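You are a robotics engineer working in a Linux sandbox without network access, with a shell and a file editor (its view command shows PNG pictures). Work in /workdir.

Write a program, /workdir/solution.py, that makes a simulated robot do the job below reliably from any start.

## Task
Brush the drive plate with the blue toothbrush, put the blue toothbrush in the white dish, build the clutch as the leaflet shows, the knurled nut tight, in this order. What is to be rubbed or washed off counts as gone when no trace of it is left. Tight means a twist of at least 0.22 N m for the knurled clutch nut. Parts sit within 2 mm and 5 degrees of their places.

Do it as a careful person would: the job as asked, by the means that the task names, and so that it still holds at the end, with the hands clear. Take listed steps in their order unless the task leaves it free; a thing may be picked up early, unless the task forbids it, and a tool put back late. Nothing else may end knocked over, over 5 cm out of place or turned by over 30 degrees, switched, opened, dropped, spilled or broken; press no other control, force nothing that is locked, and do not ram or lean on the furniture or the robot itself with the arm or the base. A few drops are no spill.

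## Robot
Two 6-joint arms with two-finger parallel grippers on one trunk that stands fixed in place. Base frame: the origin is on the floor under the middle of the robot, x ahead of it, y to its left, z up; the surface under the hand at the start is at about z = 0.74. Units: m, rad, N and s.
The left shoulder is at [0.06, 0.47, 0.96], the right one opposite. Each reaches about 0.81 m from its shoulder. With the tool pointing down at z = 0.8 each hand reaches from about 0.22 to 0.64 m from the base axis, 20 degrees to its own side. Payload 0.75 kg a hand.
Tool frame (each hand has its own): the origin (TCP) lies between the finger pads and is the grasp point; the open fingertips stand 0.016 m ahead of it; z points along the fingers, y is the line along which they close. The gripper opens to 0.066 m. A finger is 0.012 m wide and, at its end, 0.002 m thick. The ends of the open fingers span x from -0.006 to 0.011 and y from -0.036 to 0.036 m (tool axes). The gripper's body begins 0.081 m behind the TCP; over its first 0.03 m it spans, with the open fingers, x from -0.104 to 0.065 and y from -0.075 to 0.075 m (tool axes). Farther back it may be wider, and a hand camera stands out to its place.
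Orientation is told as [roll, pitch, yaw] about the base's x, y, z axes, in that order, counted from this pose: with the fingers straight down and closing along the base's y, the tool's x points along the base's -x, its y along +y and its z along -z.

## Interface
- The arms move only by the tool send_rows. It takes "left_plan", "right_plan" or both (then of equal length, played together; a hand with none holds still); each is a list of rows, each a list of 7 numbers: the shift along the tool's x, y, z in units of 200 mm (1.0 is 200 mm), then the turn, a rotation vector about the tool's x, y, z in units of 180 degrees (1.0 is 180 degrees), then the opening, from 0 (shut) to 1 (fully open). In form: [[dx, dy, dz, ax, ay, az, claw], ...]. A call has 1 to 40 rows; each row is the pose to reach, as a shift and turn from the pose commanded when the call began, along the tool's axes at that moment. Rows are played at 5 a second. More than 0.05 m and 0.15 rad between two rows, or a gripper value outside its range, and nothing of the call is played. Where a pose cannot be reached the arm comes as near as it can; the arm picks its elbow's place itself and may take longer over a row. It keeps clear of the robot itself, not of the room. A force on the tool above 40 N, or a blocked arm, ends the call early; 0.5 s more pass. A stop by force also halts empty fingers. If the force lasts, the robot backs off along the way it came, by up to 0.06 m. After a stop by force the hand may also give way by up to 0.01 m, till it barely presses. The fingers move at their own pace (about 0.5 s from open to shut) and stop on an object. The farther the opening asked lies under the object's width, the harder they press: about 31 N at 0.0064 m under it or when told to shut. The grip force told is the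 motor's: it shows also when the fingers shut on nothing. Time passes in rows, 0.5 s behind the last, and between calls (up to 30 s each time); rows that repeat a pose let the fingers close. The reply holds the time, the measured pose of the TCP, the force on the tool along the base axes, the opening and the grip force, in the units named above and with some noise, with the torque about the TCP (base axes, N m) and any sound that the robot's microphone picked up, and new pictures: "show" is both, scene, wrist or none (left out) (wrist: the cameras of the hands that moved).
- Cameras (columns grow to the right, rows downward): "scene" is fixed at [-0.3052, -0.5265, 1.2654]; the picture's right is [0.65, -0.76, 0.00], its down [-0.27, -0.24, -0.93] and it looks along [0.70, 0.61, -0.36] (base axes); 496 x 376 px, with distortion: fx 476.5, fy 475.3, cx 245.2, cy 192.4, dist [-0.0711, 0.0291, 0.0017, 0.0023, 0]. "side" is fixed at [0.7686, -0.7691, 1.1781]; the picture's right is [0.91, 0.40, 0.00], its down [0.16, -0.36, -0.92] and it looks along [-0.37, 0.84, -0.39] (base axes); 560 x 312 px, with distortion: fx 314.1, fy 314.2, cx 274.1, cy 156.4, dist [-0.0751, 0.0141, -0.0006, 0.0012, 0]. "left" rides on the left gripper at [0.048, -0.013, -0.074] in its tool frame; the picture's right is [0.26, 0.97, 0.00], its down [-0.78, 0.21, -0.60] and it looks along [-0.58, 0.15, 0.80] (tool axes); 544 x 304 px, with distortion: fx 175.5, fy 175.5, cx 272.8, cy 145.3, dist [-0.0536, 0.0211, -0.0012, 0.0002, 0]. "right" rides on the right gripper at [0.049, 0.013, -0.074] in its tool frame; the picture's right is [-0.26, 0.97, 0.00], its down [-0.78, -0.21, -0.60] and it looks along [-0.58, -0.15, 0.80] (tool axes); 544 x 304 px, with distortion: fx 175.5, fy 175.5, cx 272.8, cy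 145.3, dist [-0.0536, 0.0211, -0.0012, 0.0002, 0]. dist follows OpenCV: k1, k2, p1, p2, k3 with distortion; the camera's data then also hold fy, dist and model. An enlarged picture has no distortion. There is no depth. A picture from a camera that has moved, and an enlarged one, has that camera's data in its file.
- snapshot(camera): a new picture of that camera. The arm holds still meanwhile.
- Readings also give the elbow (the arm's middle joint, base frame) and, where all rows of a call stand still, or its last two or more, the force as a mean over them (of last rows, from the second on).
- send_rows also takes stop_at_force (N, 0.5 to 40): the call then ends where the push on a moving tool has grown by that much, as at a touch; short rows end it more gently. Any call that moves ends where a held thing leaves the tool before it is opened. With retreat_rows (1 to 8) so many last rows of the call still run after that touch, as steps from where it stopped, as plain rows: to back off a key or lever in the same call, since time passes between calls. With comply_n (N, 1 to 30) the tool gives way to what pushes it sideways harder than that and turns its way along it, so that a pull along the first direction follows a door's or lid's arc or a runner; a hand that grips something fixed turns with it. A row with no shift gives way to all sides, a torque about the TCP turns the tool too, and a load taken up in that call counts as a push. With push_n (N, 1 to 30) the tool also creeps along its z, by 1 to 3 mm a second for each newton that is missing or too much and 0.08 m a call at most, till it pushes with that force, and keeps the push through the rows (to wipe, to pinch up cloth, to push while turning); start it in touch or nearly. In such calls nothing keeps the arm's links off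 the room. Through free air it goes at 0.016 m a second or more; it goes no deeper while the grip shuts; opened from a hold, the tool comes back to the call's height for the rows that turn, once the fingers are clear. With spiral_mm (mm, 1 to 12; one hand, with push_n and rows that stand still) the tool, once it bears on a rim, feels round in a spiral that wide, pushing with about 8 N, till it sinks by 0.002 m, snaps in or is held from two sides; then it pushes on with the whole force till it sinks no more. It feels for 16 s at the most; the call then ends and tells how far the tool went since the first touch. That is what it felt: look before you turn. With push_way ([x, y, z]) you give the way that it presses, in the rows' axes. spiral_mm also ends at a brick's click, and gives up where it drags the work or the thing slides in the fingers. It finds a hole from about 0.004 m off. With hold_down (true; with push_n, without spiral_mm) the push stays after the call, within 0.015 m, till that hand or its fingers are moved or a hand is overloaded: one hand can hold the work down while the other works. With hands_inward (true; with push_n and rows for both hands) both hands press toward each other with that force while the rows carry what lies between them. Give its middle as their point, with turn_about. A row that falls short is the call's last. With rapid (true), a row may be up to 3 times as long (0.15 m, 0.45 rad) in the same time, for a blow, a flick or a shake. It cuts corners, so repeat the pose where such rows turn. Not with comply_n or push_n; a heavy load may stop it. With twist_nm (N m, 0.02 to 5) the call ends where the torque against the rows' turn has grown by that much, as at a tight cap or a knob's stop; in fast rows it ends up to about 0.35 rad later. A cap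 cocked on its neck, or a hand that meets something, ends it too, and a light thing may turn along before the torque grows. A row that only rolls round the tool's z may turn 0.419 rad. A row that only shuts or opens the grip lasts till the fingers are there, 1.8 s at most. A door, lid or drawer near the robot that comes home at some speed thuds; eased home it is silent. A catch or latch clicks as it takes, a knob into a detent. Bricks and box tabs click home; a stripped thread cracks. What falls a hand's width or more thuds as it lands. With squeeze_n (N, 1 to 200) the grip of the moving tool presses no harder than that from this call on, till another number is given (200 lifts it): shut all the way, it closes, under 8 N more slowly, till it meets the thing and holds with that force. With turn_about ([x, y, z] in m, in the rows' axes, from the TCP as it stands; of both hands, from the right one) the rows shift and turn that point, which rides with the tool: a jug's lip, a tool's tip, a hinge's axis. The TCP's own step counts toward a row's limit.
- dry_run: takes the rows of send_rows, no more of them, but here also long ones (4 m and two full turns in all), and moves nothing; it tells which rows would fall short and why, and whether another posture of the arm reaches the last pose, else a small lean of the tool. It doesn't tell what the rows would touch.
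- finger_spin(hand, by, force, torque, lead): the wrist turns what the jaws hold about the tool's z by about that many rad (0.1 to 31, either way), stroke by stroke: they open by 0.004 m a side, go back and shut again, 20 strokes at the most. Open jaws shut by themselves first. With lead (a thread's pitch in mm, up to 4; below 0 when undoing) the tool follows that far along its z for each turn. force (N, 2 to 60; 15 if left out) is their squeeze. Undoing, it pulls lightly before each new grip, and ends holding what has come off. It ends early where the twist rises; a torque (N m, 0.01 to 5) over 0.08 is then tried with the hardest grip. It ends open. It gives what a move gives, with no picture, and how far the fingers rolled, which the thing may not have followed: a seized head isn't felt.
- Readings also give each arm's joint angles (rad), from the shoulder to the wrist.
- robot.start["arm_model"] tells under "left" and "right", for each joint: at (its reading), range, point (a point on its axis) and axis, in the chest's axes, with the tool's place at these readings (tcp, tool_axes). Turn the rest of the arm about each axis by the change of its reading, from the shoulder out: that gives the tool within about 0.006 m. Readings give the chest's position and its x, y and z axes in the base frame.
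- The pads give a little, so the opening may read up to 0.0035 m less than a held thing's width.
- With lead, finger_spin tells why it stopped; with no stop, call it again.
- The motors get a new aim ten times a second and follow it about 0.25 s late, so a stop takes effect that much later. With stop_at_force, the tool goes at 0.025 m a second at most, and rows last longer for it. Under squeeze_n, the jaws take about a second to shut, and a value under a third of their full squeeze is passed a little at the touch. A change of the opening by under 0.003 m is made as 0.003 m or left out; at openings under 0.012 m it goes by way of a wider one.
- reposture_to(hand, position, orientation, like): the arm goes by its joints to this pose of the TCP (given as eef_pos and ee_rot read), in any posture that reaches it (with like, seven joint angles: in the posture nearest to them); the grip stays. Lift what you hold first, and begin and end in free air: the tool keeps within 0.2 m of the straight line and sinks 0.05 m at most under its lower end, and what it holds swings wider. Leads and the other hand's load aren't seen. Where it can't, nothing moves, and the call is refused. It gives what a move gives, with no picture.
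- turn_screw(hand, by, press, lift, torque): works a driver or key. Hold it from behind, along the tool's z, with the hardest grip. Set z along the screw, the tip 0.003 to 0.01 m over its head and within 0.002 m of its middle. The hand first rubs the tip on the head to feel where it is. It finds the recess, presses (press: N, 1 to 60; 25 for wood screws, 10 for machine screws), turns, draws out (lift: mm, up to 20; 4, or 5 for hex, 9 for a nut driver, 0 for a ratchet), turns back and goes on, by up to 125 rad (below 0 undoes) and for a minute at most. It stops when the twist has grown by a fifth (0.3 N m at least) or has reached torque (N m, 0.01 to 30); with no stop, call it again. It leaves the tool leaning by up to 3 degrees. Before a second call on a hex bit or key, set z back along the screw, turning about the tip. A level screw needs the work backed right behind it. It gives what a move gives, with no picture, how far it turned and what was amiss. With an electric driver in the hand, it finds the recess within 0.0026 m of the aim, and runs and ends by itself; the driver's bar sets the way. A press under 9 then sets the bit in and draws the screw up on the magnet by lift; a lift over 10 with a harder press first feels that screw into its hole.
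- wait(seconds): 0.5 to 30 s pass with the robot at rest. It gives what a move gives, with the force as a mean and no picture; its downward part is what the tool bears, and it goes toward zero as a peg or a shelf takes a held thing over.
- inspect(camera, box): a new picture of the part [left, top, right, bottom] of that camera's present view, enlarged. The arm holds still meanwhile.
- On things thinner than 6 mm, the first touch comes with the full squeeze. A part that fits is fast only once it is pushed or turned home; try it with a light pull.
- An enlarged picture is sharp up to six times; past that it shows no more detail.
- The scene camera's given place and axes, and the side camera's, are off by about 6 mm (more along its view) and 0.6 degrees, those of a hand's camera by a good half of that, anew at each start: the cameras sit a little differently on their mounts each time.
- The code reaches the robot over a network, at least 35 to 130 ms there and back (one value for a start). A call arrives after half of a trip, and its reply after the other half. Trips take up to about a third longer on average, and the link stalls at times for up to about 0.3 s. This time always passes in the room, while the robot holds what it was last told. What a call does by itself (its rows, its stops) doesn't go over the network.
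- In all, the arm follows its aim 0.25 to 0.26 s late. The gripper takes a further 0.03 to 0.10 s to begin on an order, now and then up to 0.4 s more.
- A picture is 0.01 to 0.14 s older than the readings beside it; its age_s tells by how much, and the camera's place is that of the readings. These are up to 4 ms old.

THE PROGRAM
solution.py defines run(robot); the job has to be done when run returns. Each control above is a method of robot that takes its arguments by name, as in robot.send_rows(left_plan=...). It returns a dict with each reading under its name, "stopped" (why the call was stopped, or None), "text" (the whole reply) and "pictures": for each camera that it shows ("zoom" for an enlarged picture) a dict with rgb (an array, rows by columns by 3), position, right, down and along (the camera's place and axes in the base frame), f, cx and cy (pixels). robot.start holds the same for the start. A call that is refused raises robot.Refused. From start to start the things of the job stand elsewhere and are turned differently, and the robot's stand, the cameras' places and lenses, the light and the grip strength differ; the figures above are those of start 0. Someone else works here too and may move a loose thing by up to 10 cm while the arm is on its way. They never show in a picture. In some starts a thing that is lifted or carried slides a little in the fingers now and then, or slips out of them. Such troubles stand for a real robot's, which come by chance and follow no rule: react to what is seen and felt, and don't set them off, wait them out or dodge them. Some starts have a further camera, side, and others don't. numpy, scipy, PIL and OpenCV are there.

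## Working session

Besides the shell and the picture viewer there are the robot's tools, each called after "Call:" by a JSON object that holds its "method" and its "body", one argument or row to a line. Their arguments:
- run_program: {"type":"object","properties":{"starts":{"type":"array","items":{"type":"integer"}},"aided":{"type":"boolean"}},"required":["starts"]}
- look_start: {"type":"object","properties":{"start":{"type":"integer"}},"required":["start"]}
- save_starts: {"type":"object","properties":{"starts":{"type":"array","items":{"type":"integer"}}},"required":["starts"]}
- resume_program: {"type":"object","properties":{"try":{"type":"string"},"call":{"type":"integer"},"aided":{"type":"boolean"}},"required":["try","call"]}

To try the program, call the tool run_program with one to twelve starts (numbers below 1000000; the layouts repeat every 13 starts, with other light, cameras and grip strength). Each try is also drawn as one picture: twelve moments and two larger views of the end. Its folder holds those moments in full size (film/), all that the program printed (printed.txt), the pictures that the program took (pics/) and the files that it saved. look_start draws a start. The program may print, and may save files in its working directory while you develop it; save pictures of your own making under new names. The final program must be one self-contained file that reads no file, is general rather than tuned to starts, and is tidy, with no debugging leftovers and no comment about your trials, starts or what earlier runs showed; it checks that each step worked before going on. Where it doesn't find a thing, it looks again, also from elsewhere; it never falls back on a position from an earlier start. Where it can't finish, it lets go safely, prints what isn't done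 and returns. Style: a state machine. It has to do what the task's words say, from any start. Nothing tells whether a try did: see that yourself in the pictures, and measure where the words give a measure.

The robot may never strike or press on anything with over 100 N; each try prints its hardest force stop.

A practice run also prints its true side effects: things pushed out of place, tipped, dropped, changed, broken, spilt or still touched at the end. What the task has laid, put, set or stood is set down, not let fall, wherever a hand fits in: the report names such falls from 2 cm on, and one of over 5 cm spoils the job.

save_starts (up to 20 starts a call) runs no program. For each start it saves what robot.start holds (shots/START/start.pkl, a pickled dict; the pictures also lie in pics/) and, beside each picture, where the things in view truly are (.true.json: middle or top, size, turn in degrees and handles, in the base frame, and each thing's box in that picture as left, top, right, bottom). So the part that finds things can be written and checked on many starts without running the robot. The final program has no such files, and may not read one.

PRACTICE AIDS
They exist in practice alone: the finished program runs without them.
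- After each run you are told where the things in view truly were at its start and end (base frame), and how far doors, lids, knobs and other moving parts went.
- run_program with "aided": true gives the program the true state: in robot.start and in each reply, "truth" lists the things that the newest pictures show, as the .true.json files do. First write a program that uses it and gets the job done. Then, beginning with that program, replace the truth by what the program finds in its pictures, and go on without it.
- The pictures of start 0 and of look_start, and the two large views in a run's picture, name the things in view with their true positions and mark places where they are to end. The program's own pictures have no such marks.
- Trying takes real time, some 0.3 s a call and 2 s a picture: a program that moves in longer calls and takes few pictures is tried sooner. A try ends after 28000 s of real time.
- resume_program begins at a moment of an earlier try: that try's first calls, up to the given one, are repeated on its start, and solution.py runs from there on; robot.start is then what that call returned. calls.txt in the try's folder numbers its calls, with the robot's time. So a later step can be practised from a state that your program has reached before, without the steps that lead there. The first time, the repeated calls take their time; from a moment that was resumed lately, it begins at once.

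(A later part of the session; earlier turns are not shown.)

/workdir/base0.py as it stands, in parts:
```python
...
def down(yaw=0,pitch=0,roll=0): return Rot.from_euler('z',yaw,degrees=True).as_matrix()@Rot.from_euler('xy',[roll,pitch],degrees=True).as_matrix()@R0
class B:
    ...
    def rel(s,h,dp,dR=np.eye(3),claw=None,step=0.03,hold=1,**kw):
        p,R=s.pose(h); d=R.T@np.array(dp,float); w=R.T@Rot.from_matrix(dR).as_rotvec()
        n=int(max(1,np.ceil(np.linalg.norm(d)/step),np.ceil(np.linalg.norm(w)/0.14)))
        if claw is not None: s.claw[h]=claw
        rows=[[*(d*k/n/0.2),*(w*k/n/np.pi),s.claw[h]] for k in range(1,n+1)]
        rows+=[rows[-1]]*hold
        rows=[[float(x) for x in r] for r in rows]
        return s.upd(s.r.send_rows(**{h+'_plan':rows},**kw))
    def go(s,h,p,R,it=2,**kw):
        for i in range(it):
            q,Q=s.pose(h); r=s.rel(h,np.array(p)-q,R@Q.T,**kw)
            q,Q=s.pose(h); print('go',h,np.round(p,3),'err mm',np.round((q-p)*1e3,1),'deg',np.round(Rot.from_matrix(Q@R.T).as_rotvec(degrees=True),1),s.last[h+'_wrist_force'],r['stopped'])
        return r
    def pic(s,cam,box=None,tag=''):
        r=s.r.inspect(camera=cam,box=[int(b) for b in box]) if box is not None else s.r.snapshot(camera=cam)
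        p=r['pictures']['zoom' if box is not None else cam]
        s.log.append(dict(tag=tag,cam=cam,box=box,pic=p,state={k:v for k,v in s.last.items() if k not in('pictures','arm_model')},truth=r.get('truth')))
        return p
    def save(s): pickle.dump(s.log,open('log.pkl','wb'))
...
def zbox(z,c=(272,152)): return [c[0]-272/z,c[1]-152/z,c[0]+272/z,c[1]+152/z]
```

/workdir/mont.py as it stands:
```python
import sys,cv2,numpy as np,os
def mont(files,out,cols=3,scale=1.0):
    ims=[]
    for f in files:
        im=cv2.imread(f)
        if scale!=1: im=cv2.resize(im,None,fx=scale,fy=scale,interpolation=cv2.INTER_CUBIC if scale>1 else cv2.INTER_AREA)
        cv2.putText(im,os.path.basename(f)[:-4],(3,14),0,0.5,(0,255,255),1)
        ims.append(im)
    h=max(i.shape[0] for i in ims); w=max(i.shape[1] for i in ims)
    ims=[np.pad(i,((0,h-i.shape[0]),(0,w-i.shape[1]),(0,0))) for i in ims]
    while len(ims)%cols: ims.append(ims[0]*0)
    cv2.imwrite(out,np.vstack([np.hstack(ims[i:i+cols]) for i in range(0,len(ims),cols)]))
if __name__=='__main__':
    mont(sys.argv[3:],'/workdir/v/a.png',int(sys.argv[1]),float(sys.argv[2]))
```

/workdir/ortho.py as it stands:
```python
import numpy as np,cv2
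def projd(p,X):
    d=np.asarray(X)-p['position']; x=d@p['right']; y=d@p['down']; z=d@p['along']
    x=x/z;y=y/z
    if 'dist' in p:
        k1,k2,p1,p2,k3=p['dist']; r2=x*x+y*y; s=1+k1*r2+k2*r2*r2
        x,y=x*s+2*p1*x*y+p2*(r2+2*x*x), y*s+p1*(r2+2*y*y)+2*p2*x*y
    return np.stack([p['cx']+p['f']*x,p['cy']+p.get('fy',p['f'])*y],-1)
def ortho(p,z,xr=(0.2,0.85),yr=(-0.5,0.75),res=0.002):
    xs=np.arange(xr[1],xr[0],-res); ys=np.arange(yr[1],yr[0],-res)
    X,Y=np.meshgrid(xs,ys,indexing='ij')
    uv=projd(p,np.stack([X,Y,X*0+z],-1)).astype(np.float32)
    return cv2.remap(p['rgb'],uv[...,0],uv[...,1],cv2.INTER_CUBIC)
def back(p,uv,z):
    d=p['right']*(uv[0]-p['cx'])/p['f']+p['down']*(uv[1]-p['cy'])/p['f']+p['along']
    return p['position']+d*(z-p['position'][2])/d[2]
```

Call:
{"method": "run_program", "body": {
  "starts": [8]
}}

```text
start 8: the program ran to its end; ended at 28 s after 24 calls; force stops 0; side effects: none; picture: runs/005_start8/film.png
truly, at the start (base frame, m): blue toothbrush middle [0.433, -0.212, 0.755], turned 7.0 degrees; drive plate middle [0.406, -0.075, 0.757], turned 175.0 degrees; brush dish top [0.492, -0.329, 0.744], turned -84.0 degrees; friction disc middle [0.62, 0.299, 0.756], turned -79.0 degrees; steel disc middle [0.608, -0.097, 0.755], turned -103.0 degrees; friction disc middle [0.537, 0.466, 0.756], turned -94.0 degrees; clutch spring middle [0.279, 0.095, 0.751], turned -82.0 degrees; clutch spring middle [0.321, 0.332, 0.751], turned 2.0 degrees; clutch spring middle [0.327, 0.399, 0.751], turned 73.0 degrees; clutch spring middle [0.653, 0.209, 0.751], turned 132.0 degrees; clutch spring middle [0.318, 0.135, 0.751], turned 18.0 degrees; clutch spring middle [0.419, 0.44, 0.751], turned 6.0 degrees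; clutch spring middle [0.409, 0.356, 0.751], turned 123.0 degrees; spring cover middle [0.389, 0.225, 0.746], turned -163.0 degrees; knurled clutch nut middle [0.365, 0.055, 0.747], turned -152.0 degrees; brush rest middle [0.412, -0.215, 0.748], turned 8.0 degrees
truly, at the end (base frame, m): blue toothbrush middle [0.433, -0.212, 0.755], turned 7.0 degrees; drive plate middle [0.406, -0.075, 0.757], turned 175.0 degrees; brush dish top [0.492, -0.329, 0.744], turned -84.0 degrees; friction disc middle [0.62, 0.299, 0.756], turned -79.0 degrees; steel disc middle [0.608, -0.097, 0.755], turned -103.0 degrees; friction disc middle [0.537, 0.466, 0.756], turned -94.0 degrees; clutch spring middle [0.279, 0.095, 0.751], turned -82.0 degrees; clutch spring middle [0.321, 0.332, 0.751], turned 2.0 degrees; clutch spring middle [0.327, 0.399, 0.751], turned 73.0 degrees; clutch spring middle [0.653, 0.209, 0.751], turned 132.0 degrees; clutch spring middle [0.318, 0.135, 0.751], turned 18.0 degrees; clutch spring middle [0.419, 0.44, 0.751], turned 6.0 degrees; clutch spring middle [0.409, 0.356, 0.751], turned 123.0 degrees; spring cover middle [0.389, 0.225, 0.746], turned -163.0 degrees; knurled clutch nut middle [0.365, 0.055, 0.747], turned -152.0 degrees; brush rest middle [0.412, -0.215, 0.748], turned 8.0 degrees
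go left [0.25 0.65 1.1 ] err mm [-2.1 -0.8 -5.3] deg [-1.1 -0.2  0.1] [-2.8, -1.6, -2.4] None
go right [ 0.33 -0.45  1.05] err mm [ 1.4  1.2 -3.1] deg [ 0.4  0.2 -0. ] [4.2, -0.3, 1.6] None
go right [ 0.33 -0.45  1.05] err mm [-0.9 -1.1 -1.6] deg [ 0.4  0.5 -0. ] [2.4, 0.3, -0.7] None
[ 0.1805 -0.8689  1.1159] [ 0.2802  0.9107 -0.3037]
go right [ 0.36 -0.33  0.93] err mm [ 0.  -1.6  4.1] deg [-0.4 -0.7  0.1] [-1.7, -0.7, 1.0] None
go right [ 0.36 -0.33  0.93] err mm [-1.   1.  -0.2] deg [0.1 0.2 0.2] [-3.0, -1.3, 0.5] None
go right [ 0.36 -0.33  0.93] err mm [ 0.1  0.5 -0.3] deg [ 0.1 -0.  -0.3] [-1.3, -0.7, 1.4] None
go right [ 0.36 -0.33  0.93] err mm [ 0.9 -1.2 -0.2] deg [-0.1 -0.1  0. ] [-1.2, -0.5, 0.3] None
go right [ 0.36 -0.33  0.93] err mm [ 0.8 -0.2  0.1] deg [-0.1 -0.1 -0.2] [-2.7, -1.9, 0.1] None
go right [ 0.36 -0.33  0.93] err mm [-0.1  0.2  0.2] deg [ 0.1  0.2 -0.4] [0.4, 0.5, 1.0] None
go right [ 0.36 -0.33  0.93] err mm [0.8 0.8 0.1] deg [ 0.1 -0.2  0.5] [1.2, 0.9, 0.5] None
go right [ 0.36 -0.33  0.93] err mm [ 0.4  0.5 -0.3] deg [-0.  -0.1  0.2] [2.7, 0.9, 0.7] None
go right [ 0.36 -0.33  0.93] err mm [-1.6 -0.6 -0.4] deg [-0.1  0.6 -0.3] [1.3, 0.2, -0.3] None
```

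```bash
cd /workdir; python3 mont.py 4 1 $(ls runs/005_start8/pics/*.png | grep -v 000_)
```

```text
(no output)
```

View /workdir/v/a.png

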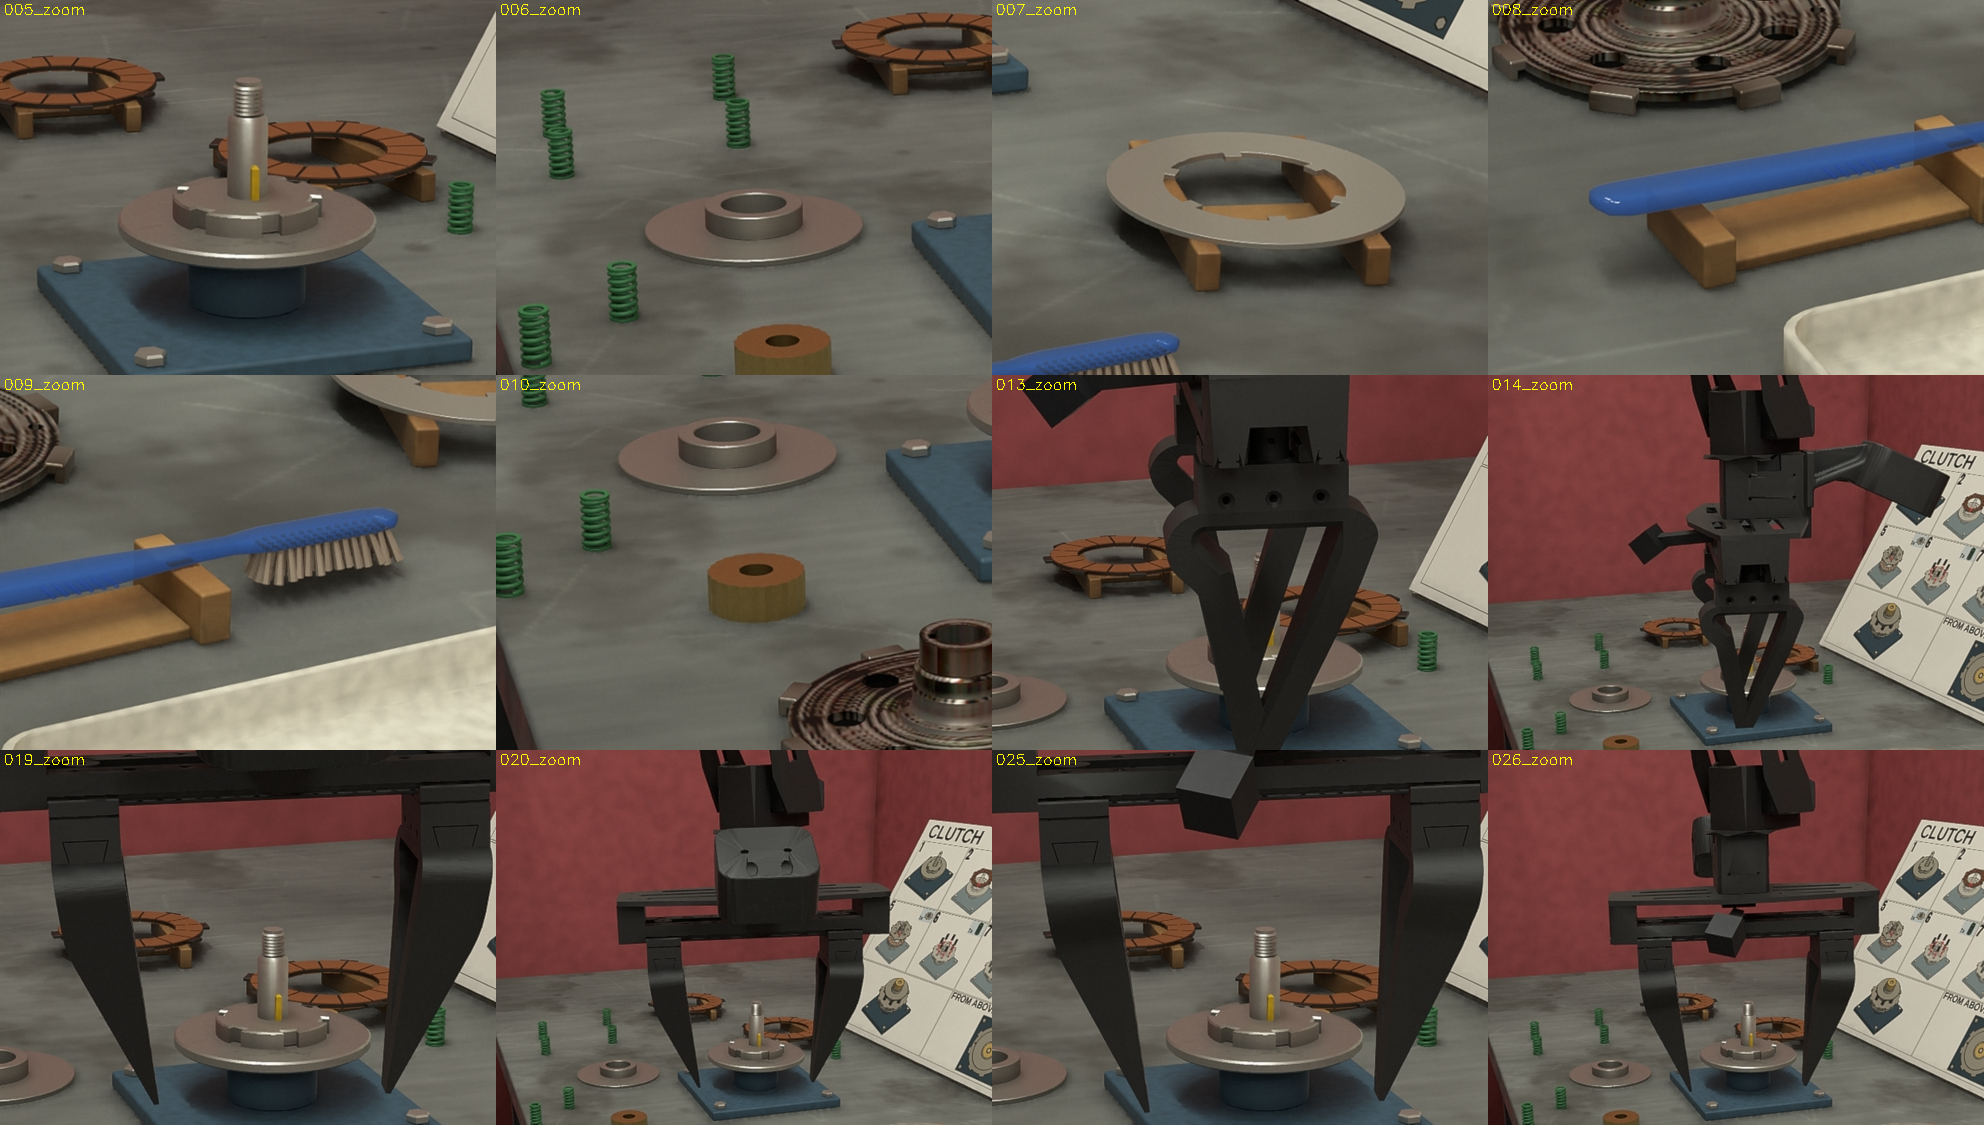

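```bash
cd /workdir
python3 -c "
import pickle,numpy as np
from ortho import *
L=pickle.load(open('runs/005_start8/log.pkl','rb'))
p=L[0]['pic']; print({k:v for k,v in p.items() if k!='rgb'})
for uv,z in [((38,270),0.748),((472,343),0.748),((67,262),.752),((150,354),.752),((437,323),.752)]: print(uv,back(p,uv,z))
c=np.array([0.514,0.09,0.78]); 
def onaxis(uv,c):
    d=p['right']*(uv[0]-p['cx'])/p['f']+p['down']*(uv[1]-p['cy'])/p['f']+p['along']
    n=(c-p['position'])*[1,1,0]; n/=np.linalg.norm(n)
    return p['position']+d*((c-p['position'])@n)/(d@n)
for n,uv in dict(fl=(118,218),fr=(377,218),hl=(173,197),hr=(322,197),sl=(228,120),sr=(268,120),tl=(234,82),tr=(262,82),pl=(188,297),pr=(306,297),key=(255,170)).items(): print(n,onaxis(uv,c).round(4))
import cv2
ims=[cv2.resize(L[0]['pic']['rgb'][60:290,100:400,::-1],None,fx=4,fy=4,interpolation=cv2.INTER_CUBIC)]
cv2.imwrite('v/a.png',ims[0])
"
```

```text
{'position': array([ 0.1805, -0.8689,  1.1159]), 'right': array([ 0.9558, -0.294 ,  0.    ]), 'down': array([-0.0893, -0.2902, -0.9528]), 'along': array([ 0.2802,  0.9107, -0.3037]), 'f': 2712.6, 'cx': 156.6, 'cy': 208.2, 'age_s': 0.072}
(38, 270) [0.44774292 0.16778019 0.748     ]
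(472, 343) [0.58596761 0.03457829 0.748     ]
(67, 262) [0.45896351 0.16286064 0.752     ]
(150, 354) [0.46048999 0.04960298 0.752     ]
(437, 323) [0.5774003  0.04927958 0.752     ]
fl [0.4649 0.1071 0.7879]
fr [0.561  0.0737 0.7891]
hl [0.4853 0.1    0.7968]
hr [0.5405 0.0808 0.7974]
sl [0.5055 0.093  0.8284]
sr [0.5201 0.0879 0.8286]
tl [0.5076 0.0922 0.8437]
tr [0.5178 0.0887 0.8438]
pl [0.491  0.098  0.7552]
pr [0.5352 0.0826 0.7558]
key [0.5156 0.0894 0.8082]
```

View /workdir/v/a.png

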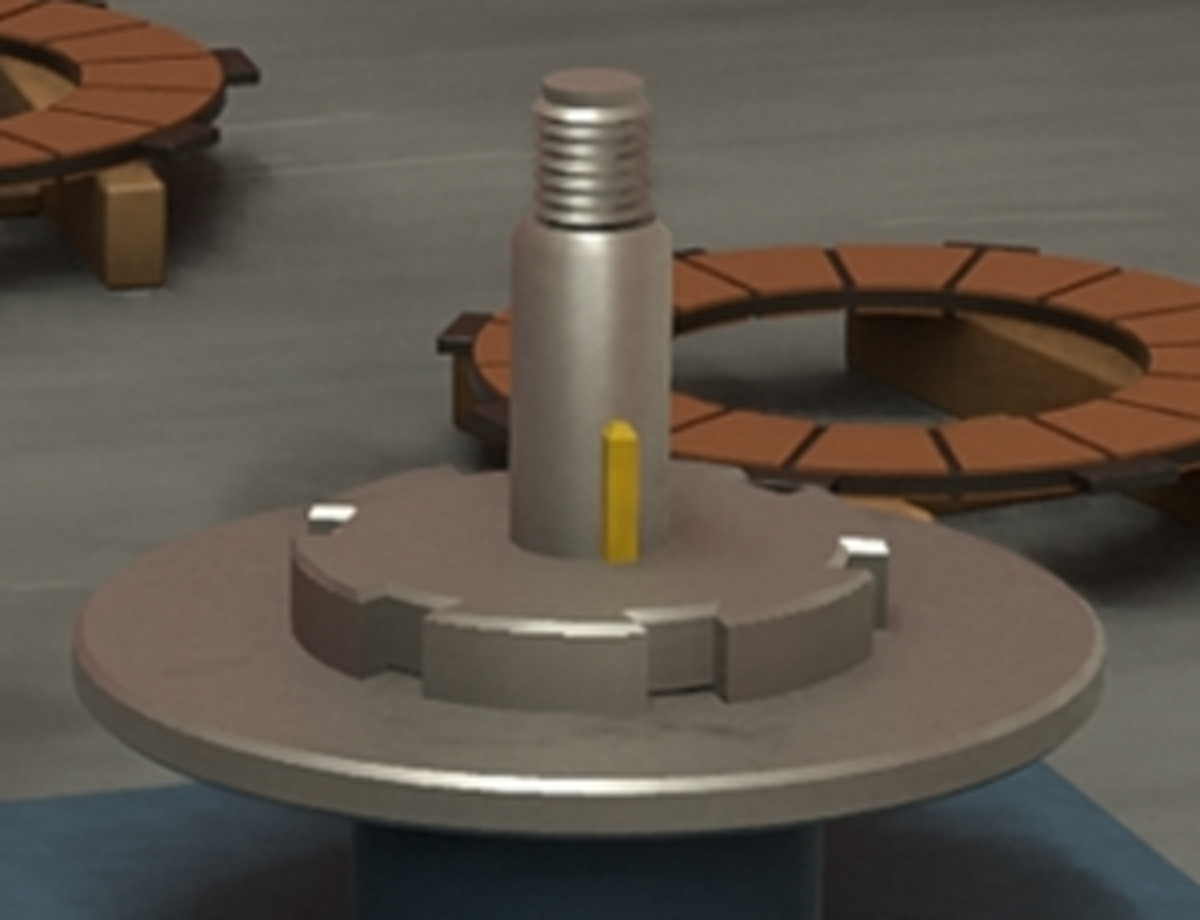

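```bash
mkdir -p /workdir/src; cd /workdir; cat > src/a_geom.py <<'EOF'
import cv2
import numpy as np
from scipy.spatial.transform import Rotation

MM = 1e-3
DEG = np.pi / 180
UP = np.array([0.0, 0.0, 1.0])
FINGERS_DOWN = np.diag([-1.0, 1.0, -1.0])


# ----------------------------------------------------------------------------- poses

def rot(vector):
    return cv2.Rodrigues(np.asarray(vector, float))[0]


def rotvec(matrix):
    return Rotation.from_matrix(matrix[:3, :3]).as_rotvec()


def pose(place=(0, 0, 0), axes=None):
    T = np.eye(4)
    T[:3, 3] = place
    if axes is not None:
        T[:3, :3] = axes
    return T


def flat(x, y, z, yaw=0.0):
    return pose((x, y, z), rot(UP * yaw))


def inv(T):
    return pose(-T[:3, :3].T @ T[:3, 3], T[:3, :3].T)


def move(T, points):
    return np.asarray(points) @ T[:3, :3].T + T[:3, 3]


def shifted(T, shift):
    return pose(T[:3, 3] + shift, T[:3, :3])


def nudge(step):
    """The pose that shifts by step[:3] and turns by step[3:]."""
    return pose(step[:3], rot(step[3:]))


def step_of(T):
    return np.r_[T[:3, 3], rotvec(T)]


def yaw_of(T):
    return np.arctan2(T[1, 0], T[0, 0])


def tilt_of(T):
    return np.arccos(np.clip(abs(T[2, 2]), 0, 1))


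def wrap(angle, period=2 * np.pi):
    return (angle + period / 2) % period - period / 2


def unit(v):
    return v / np.maximum(np.linalg.norm(v, axis=-1, keepdims=True), 1e-12)


def polar(radius, angle, z=0.0):
    radius, angle, z = np.broadcast_arrays(radius, angle, z)
    return np.stack([radius * np.cos(angle), radius * np.sin(angle), z], -1)


def length(v):
    return float(np.linalg.norm(v))

EOF
cat > src/b_kin.py <<'EOF'

# ----------------------------------------------------------------------------- kinematics

class Chain:
    """The joints of one arm, from the model that the robot gives of itself."""

    JOINTS = [0, 1, 3, 4, 5, 6]

    def __init__(self, model, chest):
        at = np.array(model["at"])[self.JOINTS]
        self.limits = np.array(model["range"])[self.JOINTS]
        self.axes = unit(np.array(model["axis"])[self.JOINTS])
        self.points = np.array(model["point"])[self.JOINTS] + chest
        self.tool = pose(np.array(model["tcp"]) + chest,
                         Rotation.from_matrix(np.array(model["tool_axes"]).T).as_matrix())
        self.tool, self.points, self.axes = self.forward(-at)
        self.shoulder = self.points[1]
        self.upper = self.points[2] - self.shoulder
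        self.fore = length(self.points[4] - self.points[2])
        self.hand = length(self.tool[:3, 3] - self.points[4])

    def forward(self, q):
        """The tool's pose, and a point on and the axis of each joint."""
        T, points, axes = np.eye(4), [], []
        for angle, point, axis in zip(q, self.points, self.axes):
            points.append(move(T, point))
            axes.append(T[:3, :3] @ axis)
            R = rot(axis * angle)
            T = T @ pose(point - R @ point, R)
        return T @ self.tool, np.array(points), np.array(axes)

    def stretch(self, T):
        """The wrist's distance from the shoulder."""
        return length(T[:3, 3] - self.hand * T[:3, 2] - self.shoulder)

    def inverse(self, T):
        """The joint angles for a pose, with the elbow up and the wrist bent down."""
        w = T[:3, 3] - self.hand * T[:3, 2] - self.shoulder
        a, b, d = length(self.upper), self.fore, length(w)
        bend = np.arccos(np.clip((d * d - a * a - b * b) / (2 * a * b), -1, 1))
        lean = np.arctan2(self.upper[0], self.upper[2])
        aim = np.arctan2(np.hypot(w[0], w[1]), w[2])
        swing = np.arctan2(w[1], w[0])
        pitch = aim - np.arctan2(b * np.sin(bend), a + b * np.cos(bend)) - lean
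        forearm = rot(UP * swing) @ rot([0, pitch + bend + lean, 0])
        M = forearm.T @ T[:3, :3] @ self.tool[:3, :3].T
        q = np.array([swing, pitch, bend + lean, np.arctan2(M[1, 2], M[0, 2]),
                      np.arccos(np.clip(M[2, 2], -1, 1)), np.arctan2(M[2, 1], -M[2, 0])])
        return q * np.sign(self.axes[np.arange(6), [2, 1, 1, 2, 1, 2]])

EOF
cat > lib.py <<'EOF'
import glob,os
for _f in sorted(glob.glob('/workdir/src/[a-z]_*.py')): exec(compile(open(_f).read(),_f,'exec'),globals())
EOF
python3 -c "
from lib import *
import pickle
for s in (0,3,7):
  d=pickle.load(open(f'shots/{s}/start.pkl','rb'))
  for h in('left','right'):
    c=Chain(d['arm_model'][h],np.array([0,0,0.96]))
    if s==0: print(c.axes.round(4),c.points.round(4),c.tool.round(4))
    q=np.array(d[h+'_joint angles'])[c.JOINTS]; T=c.forward(q)[0]
    print(T[:3,3]-d[h+'_eef_pos'], c.inverse(T)-q)
    q=q+[.1,.2,.1,.3,-.4,1]; print(c.inverse(c.forward(q)[0])-q)
"
```

```text
[[ 0.e+00  0.e+00 -1.e+00]
 [-1.e-04  1.e+00  0.e+00]
 [-1.e-04  1.e+00  0.e+00]
 [-0.e+00  0.e+00 -1.e+00]
 [ 0.e+00  1.e+00  0.e+00]
 [-0.e+00 -0.e+00 -1.e+00]] [[0.06   0.47   0.912 ]
 [0.06   0.47   0.96  ]
 [0.1196 0.4701 1.26  ]
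 [0.1196 0.47   1.46  ]
 [0.1196 0.47   1.56  ]
 [0.1196 0.47   1.6647]] [[ 1.0000e+00  8.0000e-04 -8.0000e-04  1.1960e-01]
 [-8.0000e-04  1.0000e+00  0.0000e+00  4.7000e-01]
 [ 8.0000e-04 -0.0000e+00  1.0000e+00  1.7597e+00]
 [ 0.0000e+00  0.0000e+00  0.0000e+00  1.0000e+00]]
[-1.94448410e-05  2.99209657e-04  5.60807036e-04] [ 1.26047101e-04 -2.07378875e-04  4.41512073e-04  3.12119429e-05
 -2.53747563e-04  1.54253697e-04]
[ 2.33609488e-04  1.30606340e-04 -5.97909557e-05 -4.21066171e-05
 -1.77128271e-04  2.70016366e-04]
[[ 0.e+00  0.e+00  1.e+00]
 [ 0.e+00  1.e+00  0.e+00]
 [ 0.e+00  1.e+00 -0.e+00]
 [ 0.e+00 -0.e+00  1.e+00]
 [ 1.e-04  1.e+00  0.e+00]
 [ 1.e-04  1.e-04  1.e+00]] [[ 0.06   -0.47    0.9119]
 [ 0.06   -0.47    0.96  ]
 [ 0.1196 -0.47    1.26  ]
 [ 0.1195 -0.47    1.46  ]
 [ 0.1196 -0.47    1.56  ]
 [ 0.1196 -0.47    1.6647]] [[ 1.0000e+00 -7.0000e-04 -8.0000e-04  1.1960e-01]
 [ 7.0000e-04  1.0000e+00  0.0000e+00 -4.7000e-01]
 [ 8.0000e-04 -0.0000e+00  1.0000e+00  1.7597e+00]
 [ 0.0000e+00  0.0000e+00  0.0000e+00  1.0000e+00]]
[ 1.39260137e-04 -3.65005530e-04 -7.53020064e-05] [ 1.93266786e-04 -4.72899198e-04  8.22304524e-04 -5.99088773e-05
 -2.75602192e-04  3.53392655e-04]
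[ 1.56637680e-04  3.42325076e-04 -7.38525178e-04 -5.43888839e-05
  4.49507545e-04  4.23077835e-04]
[-1.14123605e-04  8.49662926e-05  4.17338894e-04] [-4.20602211e-04 -2.80270650e-04  2.68336231e-04 -1.42477887e-05
  7.41923902e-05 -2.21070690e-04]
[-6.12064632e-05 -4.26073328e-04  5.91906944e-04  3.81636694e-05
 -1.70424370e-04  3.43130784e-05]
[-2.73244801e-04  6.39634179e-05 -2.23984221e-05] [ 2.94733591e-04 -2.56570245e-06  9.28636948e-06 -1.03436667e-04
  7.95942620e-05  3.66106063e-05]
[ 0.00026908  0.0003898  -0.00075262 -0.00020347  0.00057788  0.00022549]
[-5.02841477e-06  1.41579221e-04 -1.78128351e-04] [ 1.09643644e-04 -1.36732350e-04  2.98026410e-04  4.89306110e-07
 -2.26330408e-04  7.44980695e-05]
[ 1.95064280e-04  1.64326381e-04 -2.07734198e-04 -1.55532673e-04
 -6.45448861e-05  2.11322584e-04]
[-3.91744918e-04 -8.33953669e-05 -4.31581315e-04] [ 2.61692920e-04 -7.48801194e-06 -1.58277868e-04  1.40477284e-04
  1.44095525e-04  3.43629188e-04]
[ 8.14846570e-05  4.35709501e-04 -1.06573122e-03  1.37484001e-04
  4.45103862e-04  2.65617066e-04]
```

```bash
cd /workdir; cat src/a_geom.py src/b_kin.py base0.py > solution.py; cat >> solution.py <<'EOF'
def proj(p,X):
    d=np.array(X)-p['position']; v=np.array([d@p['right'],d@p['down'],d@p['along']])
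    return np.array([p['cx']+p['f']*v[0]/v[2],p['cy']+p['f']*v[1]/v[2]])
def run(robot):
    b=B(robot); rng=np.random.default_rng(0)
    ch={h:Chain(robot.start['arm_model'][h],np.array([0,0,0.96])) for h in('left','right')}
    def views(h,name,c,n,dist,zoom,zmin=0.83):
        sg=1 if h=='right' else -1
        out=[]
        while len(out)<n:
            yaw,pitch,roll=rng.uniform(-100,100),rng.uniform(-25,35),rng.uniform(-15,15)
            R=down(yaw,pitch,roll); cam=np.array([0.049,0.013*sg,-0.074]); al=np.array([-0.58,-0.15*sg,0.80])
            aim=unit(al+np.array([0.78,0.21*sg,0.6])*0.18)
            p=np.array(c)-R@(cam+aim*dist*rng.uniform(0.9,1.15)); T=pose(p,R); q=ch[h].inverse(T)
            if ch[h].stretch(T)<0.585 and p[2]>zmin and abs(q[5])<2.7 and abs(q[4])<2.1 and p[0]<0.58: out.append((yaw,p,R))
        for yaw,p,R in sorted(out,key=lambda t:t[0]):
            q,Q=b.pose(h)
            if np.linalg.norm(q-p)>0.15: b.go(h,(p+q)/2+[0,0,0.06],Q,it=1)
            b.go(h,p,R,it=1)
            b.pic(h,zbox(zoom,(272,145-175*0.18)),name)
    b.go('right',[0.3,-0.45,1.0],down(0),it=1)
    views('left','jig',[0.45,0.167,0.79],14,0.2,2.0,0.87)
    views('left','friction',[0.539,0.347,0.756],4,0.18,2.2)
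    views('left','spring',[0.382,0.44,0.751],3,0.15,4,0.80)
    views('left','cover',[0.283,0.278,0.746],4,0.18,2.4)
    views('left','nut',[0.275,0.129,0.747],3,0.16,4,0.8)
    b.go('left',[0.3,0.45,1.0],down(0),it=1)
    views('right','plate',[0.371,0.003,0.75],6,0.19,2.0)
    views('right','steel',[0.545,-0.008,0.755],4,0.18,2.2)
    views('right','brush',[0.462,-0.114,0.755],4,0.2,1.5)
    b.go('right',[0.3,-0.45,1.0],down(0),it=1)
    b.go('left',[0.45,0.167,0.9],down(0),it=2)
    for ax in range(3):
        p0=b.pose('left')[0]; out=[]
        for sgn in (1,-1):
            for k in range(10):
                b.rel('left',np.eye(3)[ax]*0.0005*sgn); out.append(np.round((b.pose('left')[0]-p0)*1e3,1).tolist())
        print('steps',ax,out)
    b.save()
EOF
```

```text
(no output)
```

Call:
{"method": "run_program", "body": {
  "starts": [2]
}}

```text
start 2: the program ran to its end; ended at 168 s after 154 calls; force stops 0; side effects: none; picture: runs/006_start2/film.png
truly, at the start (base frame, m): blue toothbrush middle [0.462, -0.114, 0.755], turned -8.0 degrees; drive plate middle [0.371, 0.003, 0.757], turned -89.0 degrees; brush dish top [0.495, -0.28, 0.744], turned -87.0 degrees; friction disc middle [0.539, 0.347, 0.756], turned -101.0 degrees; steel disc middle [0.545, -0.008, 0.755], turned -91.0 degrees; friction disc middle [0.556, 0.535, 0.756], turned -97.0 degrees; clutch spring middle [0.316, 0.533, 0.751], turned 36.0 degrees; clutch spring middle [0.382, 0.44, 0.751], turned 0.0 degrees; clutch spring middle [0.549, 0.113, 0.751], turned -105.0 degrees; clutch spring middle [0.286, 0.372, 0.751], turned -103.0 degrees; clutch spring middle [0.434, 0.36, 0.751], turned 1.0 degrees; clutch spring middle [0.38, 0.307, 0.751],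 turned -161.0 degrees; clutch spring middle [0.359, 0.647, 0.751], turned -68.0 degrees; spring cover middle [0.283, 0.278, 0.746], turned -120.0 degrees; knurled clutch nut middle [0.275, 0.129, 0.747], turned 34.0 degrees; brush rest middle [0.441, -0.111, 0.748], turned -8.0 degrees
truly, at the end (base frame, m): blue toothbrush middle [0.462, -0.114, 0.755], turned -8.0 degrees; drive plate middle [0.371, 0.003, 0.757], turned -89.0 degrees; brush dish top [0.495, -0.28, 0.744], turned -87.0 degrees; friction disc middle [0.539, 0.347, 0.756], turned -101.0 degrees; steel disc middle [0.545, -0.008, 0.755], turned -91.0 degrees; friction disc middle [0.556, 0.535, 0.756], turned -97.0 degrees; clutch spring middle [0.316, 0.533, 0.751], turned 36.0 degrees; clutch spring middle [0.382, 0.44, 0.751], turned 0.0 degrees; clutch spring middle [0.549, 0.113, 0.751], turned -105.0 degrees; clutch spring middle [0.286, 0.372, 0.751], turned -103.0 degrees; clutch spring middle [0.434, 0.36, 0.751], turned 1.0 degrees; clutch spring middle [0.38, 0.307, 0.751], turned -161.0 degrees; clutch spring middle [0.359, 0.647, 0.751], turned -68.0 degrees; spring cover middle [0.283, 0.278, 0.746], turned -120.0 degrees; knurled clutch nut middle [0.275, 0.129, 0.747], turned 34.0 degrees; wooden rest middle [0.545, -0.008, 0.747], turned -91.0 degrees
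  1.4] deg [0.  0.  0.5] [3.1, 5.4, -1.2] None
go right [ 0.343 -0.025  0.874] err mm [ 1.4  0.4 10.3] deg [ 1.3 -0.8 -0. ] [-3.1, -5.9, 0.4] None
go right [ 0.436 -0.017  0.929] err mm [-18.4  -1.4 -10.9] deg [-0.3  0.5 -0. ] [-2.7, -2.8, -0.4] None
go right [ 0.529 -0.009  0.854] err mm [-107.4  -10.3   62.9] deg [-32.2 -19.  167.5] [-2.1, -2.2, 0.0] None
go right [ 0.485 -0.029  0.832] err mm [ -2.6  -0.7 -13.6] deg [-0.8  1.1  0.3] [4.9, 5.4, -1.6] None
go right [ 0.487 -0.041  0.848] err mm [ 0.4 -0.9 13.1] deg [ 1.2 -0.7 -0.5] [-4.4, -4.3, -0.9] None
go right [ 0.53  -0.076  0.84 ] err mm [ 1.4 -1.1 -0.2] deg [-0.4 -0.1 -0.1] [-7.3, -4.8, 1.1] None
go right [ 0.45  -0.108  0.895] err mm [  0.7   1.2 -11.1] deg [-0.4  0.6  0.4] [4.1, 4.3, -1.7] None
go right [ 0.437 -0.095  0.847] err mm [ 0.3 -0.5 12.2] deg [ 0.6 -0.7 -0.4] [-3.8, -2.8, 0.3] None
go right [ 0.37  -0.088  0.849] err mm [ -0.8  -0.3 -10.4] deg [-1.1  0.1  0.1] [2.8, 4.1, -2.1] None
go right [ 0.446 -0.155  0.848] err mm [-2.   1.1  8.8] deg [ 1.  -0.1  0.3] [-4.7, -3.1, 0.3] None
go right [ 0.3  -0.45  1.  ] err mm [ 0.4  2.7 -3.4] deg [0.6 0.  0. ] [1.4, 0.7, -1.1] None
go left [0.45  0.167 0.9  ] err mm [-2.   3.5  0.1] deg [ 0.2  0.1 -0. ] [-5.0, 3.5, -0.5] None
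go left [0.45  0.167 0.9  ] err mm [0.1 1.1 0.4] deg [0.2 0.1 0.1] [-5.2, 4.0, -0.4] None
steps 0 [[0.5, -0.5, -0.3], [1.3, -1.2, 0.2], [1.4, -1.3, 0.2], [1.8, -1.9, 0.1], [1.9, -2.0, 0.1], [2.7, -2.2, -0.3], [2.8, -2.3, -0.3], [3.7, -2.9, -0.3], [3.8, -2.9, -0.3], [4.5, -3.6, 0.0], [4.6, -3.6, 0.0], [4.6, -3.6, 0.0], [4.6, -3.6, -0.1], [4.6, -3.6, -0.2], [4.5, -3.5, -0.4], [3.7, -2.8, -2.0], [3.7, -2.8, -2.1], [3.6, -2.8, -2.2], [3.0, -3.4, -2.4], [2.8, -3.4, -2.5]]
steps 1 [[-1.6, 1.1, -2.3], [-1.7, 1.2, -2.3], [-1.8, 1.2, -2.3], [-2.1, 1.5, -3.1], [-2.7, 2.1, -3.8], [-2.7, 2.2, -3.8], [-2.7, 3.1, -4.5], [-2.7, 3.2, -4.5], [-2.7, 3.3, -4.4], [-3.2, 4.4, -5.4], [-3.2, 4.4, -5.3], [-3.2, 4.5, -5.2], [-3.1, 4.5, -5.0], [-3.1, 4.4, -4.9], [-3.0, 4.3, -4.8], [-2.9, 4.3, -4.6], [-2.4, 3.9, -4.0], [-2.3, 3.8, -3.8], [-2.2, 3.7, -3.6], [-2.3, 3.2, -2.8]]
steps 2 [[0.1, -0.2, 0.2], [-0.2, -1.2, 0.4], [-0.1, -1.3, 0.6], [-0.3, -1.2, 0.8], [-0.4, -1.1, 0.8], [-0.4, -0.9, 2.1], [-0.3, -1.0, 2.4], [-0.3, -1.0, 2.6], [-0.1, -1.3, 2.4], [-0.3, -1.1, 2.7], [-0.2, -1.2, 2.9], [-0.3, -1.3, 3.1], [-0.2, -1.3, 3.3], [-0.1, -1.4, 3.5], [0.0, -1.5, 3.6], [-0.1, -1.6, 3.6], [0.0, -1.6, 3.7], [0.3, -1.9, 3.7], [0.3, -1.9, 3.7], [0.8, -2.1, 3.7]]
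```

```bash
cd /workdir; python3 mont.py 6 0.6 $(ls runs/006_start2/pics/*.png | grep -v 000_); grep steps runs/006_start2/printed.txt
```

```text
steps 0 [[0.5, -0.5, -0.3], [1.3, -1.2, 0.2], [1.4, -1.3, 0.2], [1.8, -1.9, 0.1], [1.9, -2.0, 0.1], [2.7, -2.2, -0.3], [2.8, -2.3, -0.3], [3.7, -2.9, -0.3], [3.8, -2.9, -0.3], [4.5, -3.6, 0.0], [4.6, -3.6, 0.0], [4.6, -3.6, 0.0], [4.6, -3.6, -0.1], [4.6, -3.6, -0.2], [4.5, -3.5, -0.4], [3.7, -2.8, -2.0], [3.7, -2.8, -2.1], [3.6, -2.8, -2.2], [3.0, -3.4, -2.4], [2.8, -3.4, -2.5]]
steps 1 [[-1.6, 1.1, -2.3], [-1.7, 1.2, -2.3], [-1.8, 1.2, -2.3], [-2.1, 1.5, -3.1], [-2.7, 2.1, -3.8], [-2.7, 2.2, -3.8], [-2.7, 3.1, -4.5], [-2.7, 3.2, -4.5], [-2.7, 3.3, -4.4], [-3.2, 4.4, -5.4], [-3.2, 4.4, -5.3], [-3.2, 4.5, -5.2], [-3.1, 4.5, -5.0], [-3.1, 4.4, -4.9], [-3.0, 4.3, -4.8], [-2.9, 4.3, -4.6], [-2.4, 3.9, -4.0], [-2.3, 3.8, -3.8], [-2.2, 3.7, -3.6], [-2.3, 3.2, -2.8]]
steps 2 [[0.1, -0.2, 0.2], [-0.2, -1.2, 0.4], [-0.1, -1.3, 0.6], [-0.3, -1.2, 0.8], [-0.4, -1.1, 0.8], [-0.4, -0.9, 2.1], [-0.3, -1.0, 2.4], [-0.3, -1.0, 2.6], [-0.1, -1.3, 2.4], [-0.3, -1.1, 2.7], [-0.2, -1.2, 2.9], [-0.3, -1.3, 3.1], [-0.2, -1.3, 3.3], [-0.1, -1.4, 3.5], [0.0, -1.5, 3.6], [-0.1, -1.6, 3.6], [0.0, -1.6, 3.7], [0.3, -1.9, 3.7], [0.3, -1.9, 3.7], [0.8, -2.1, 3.7]]
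```

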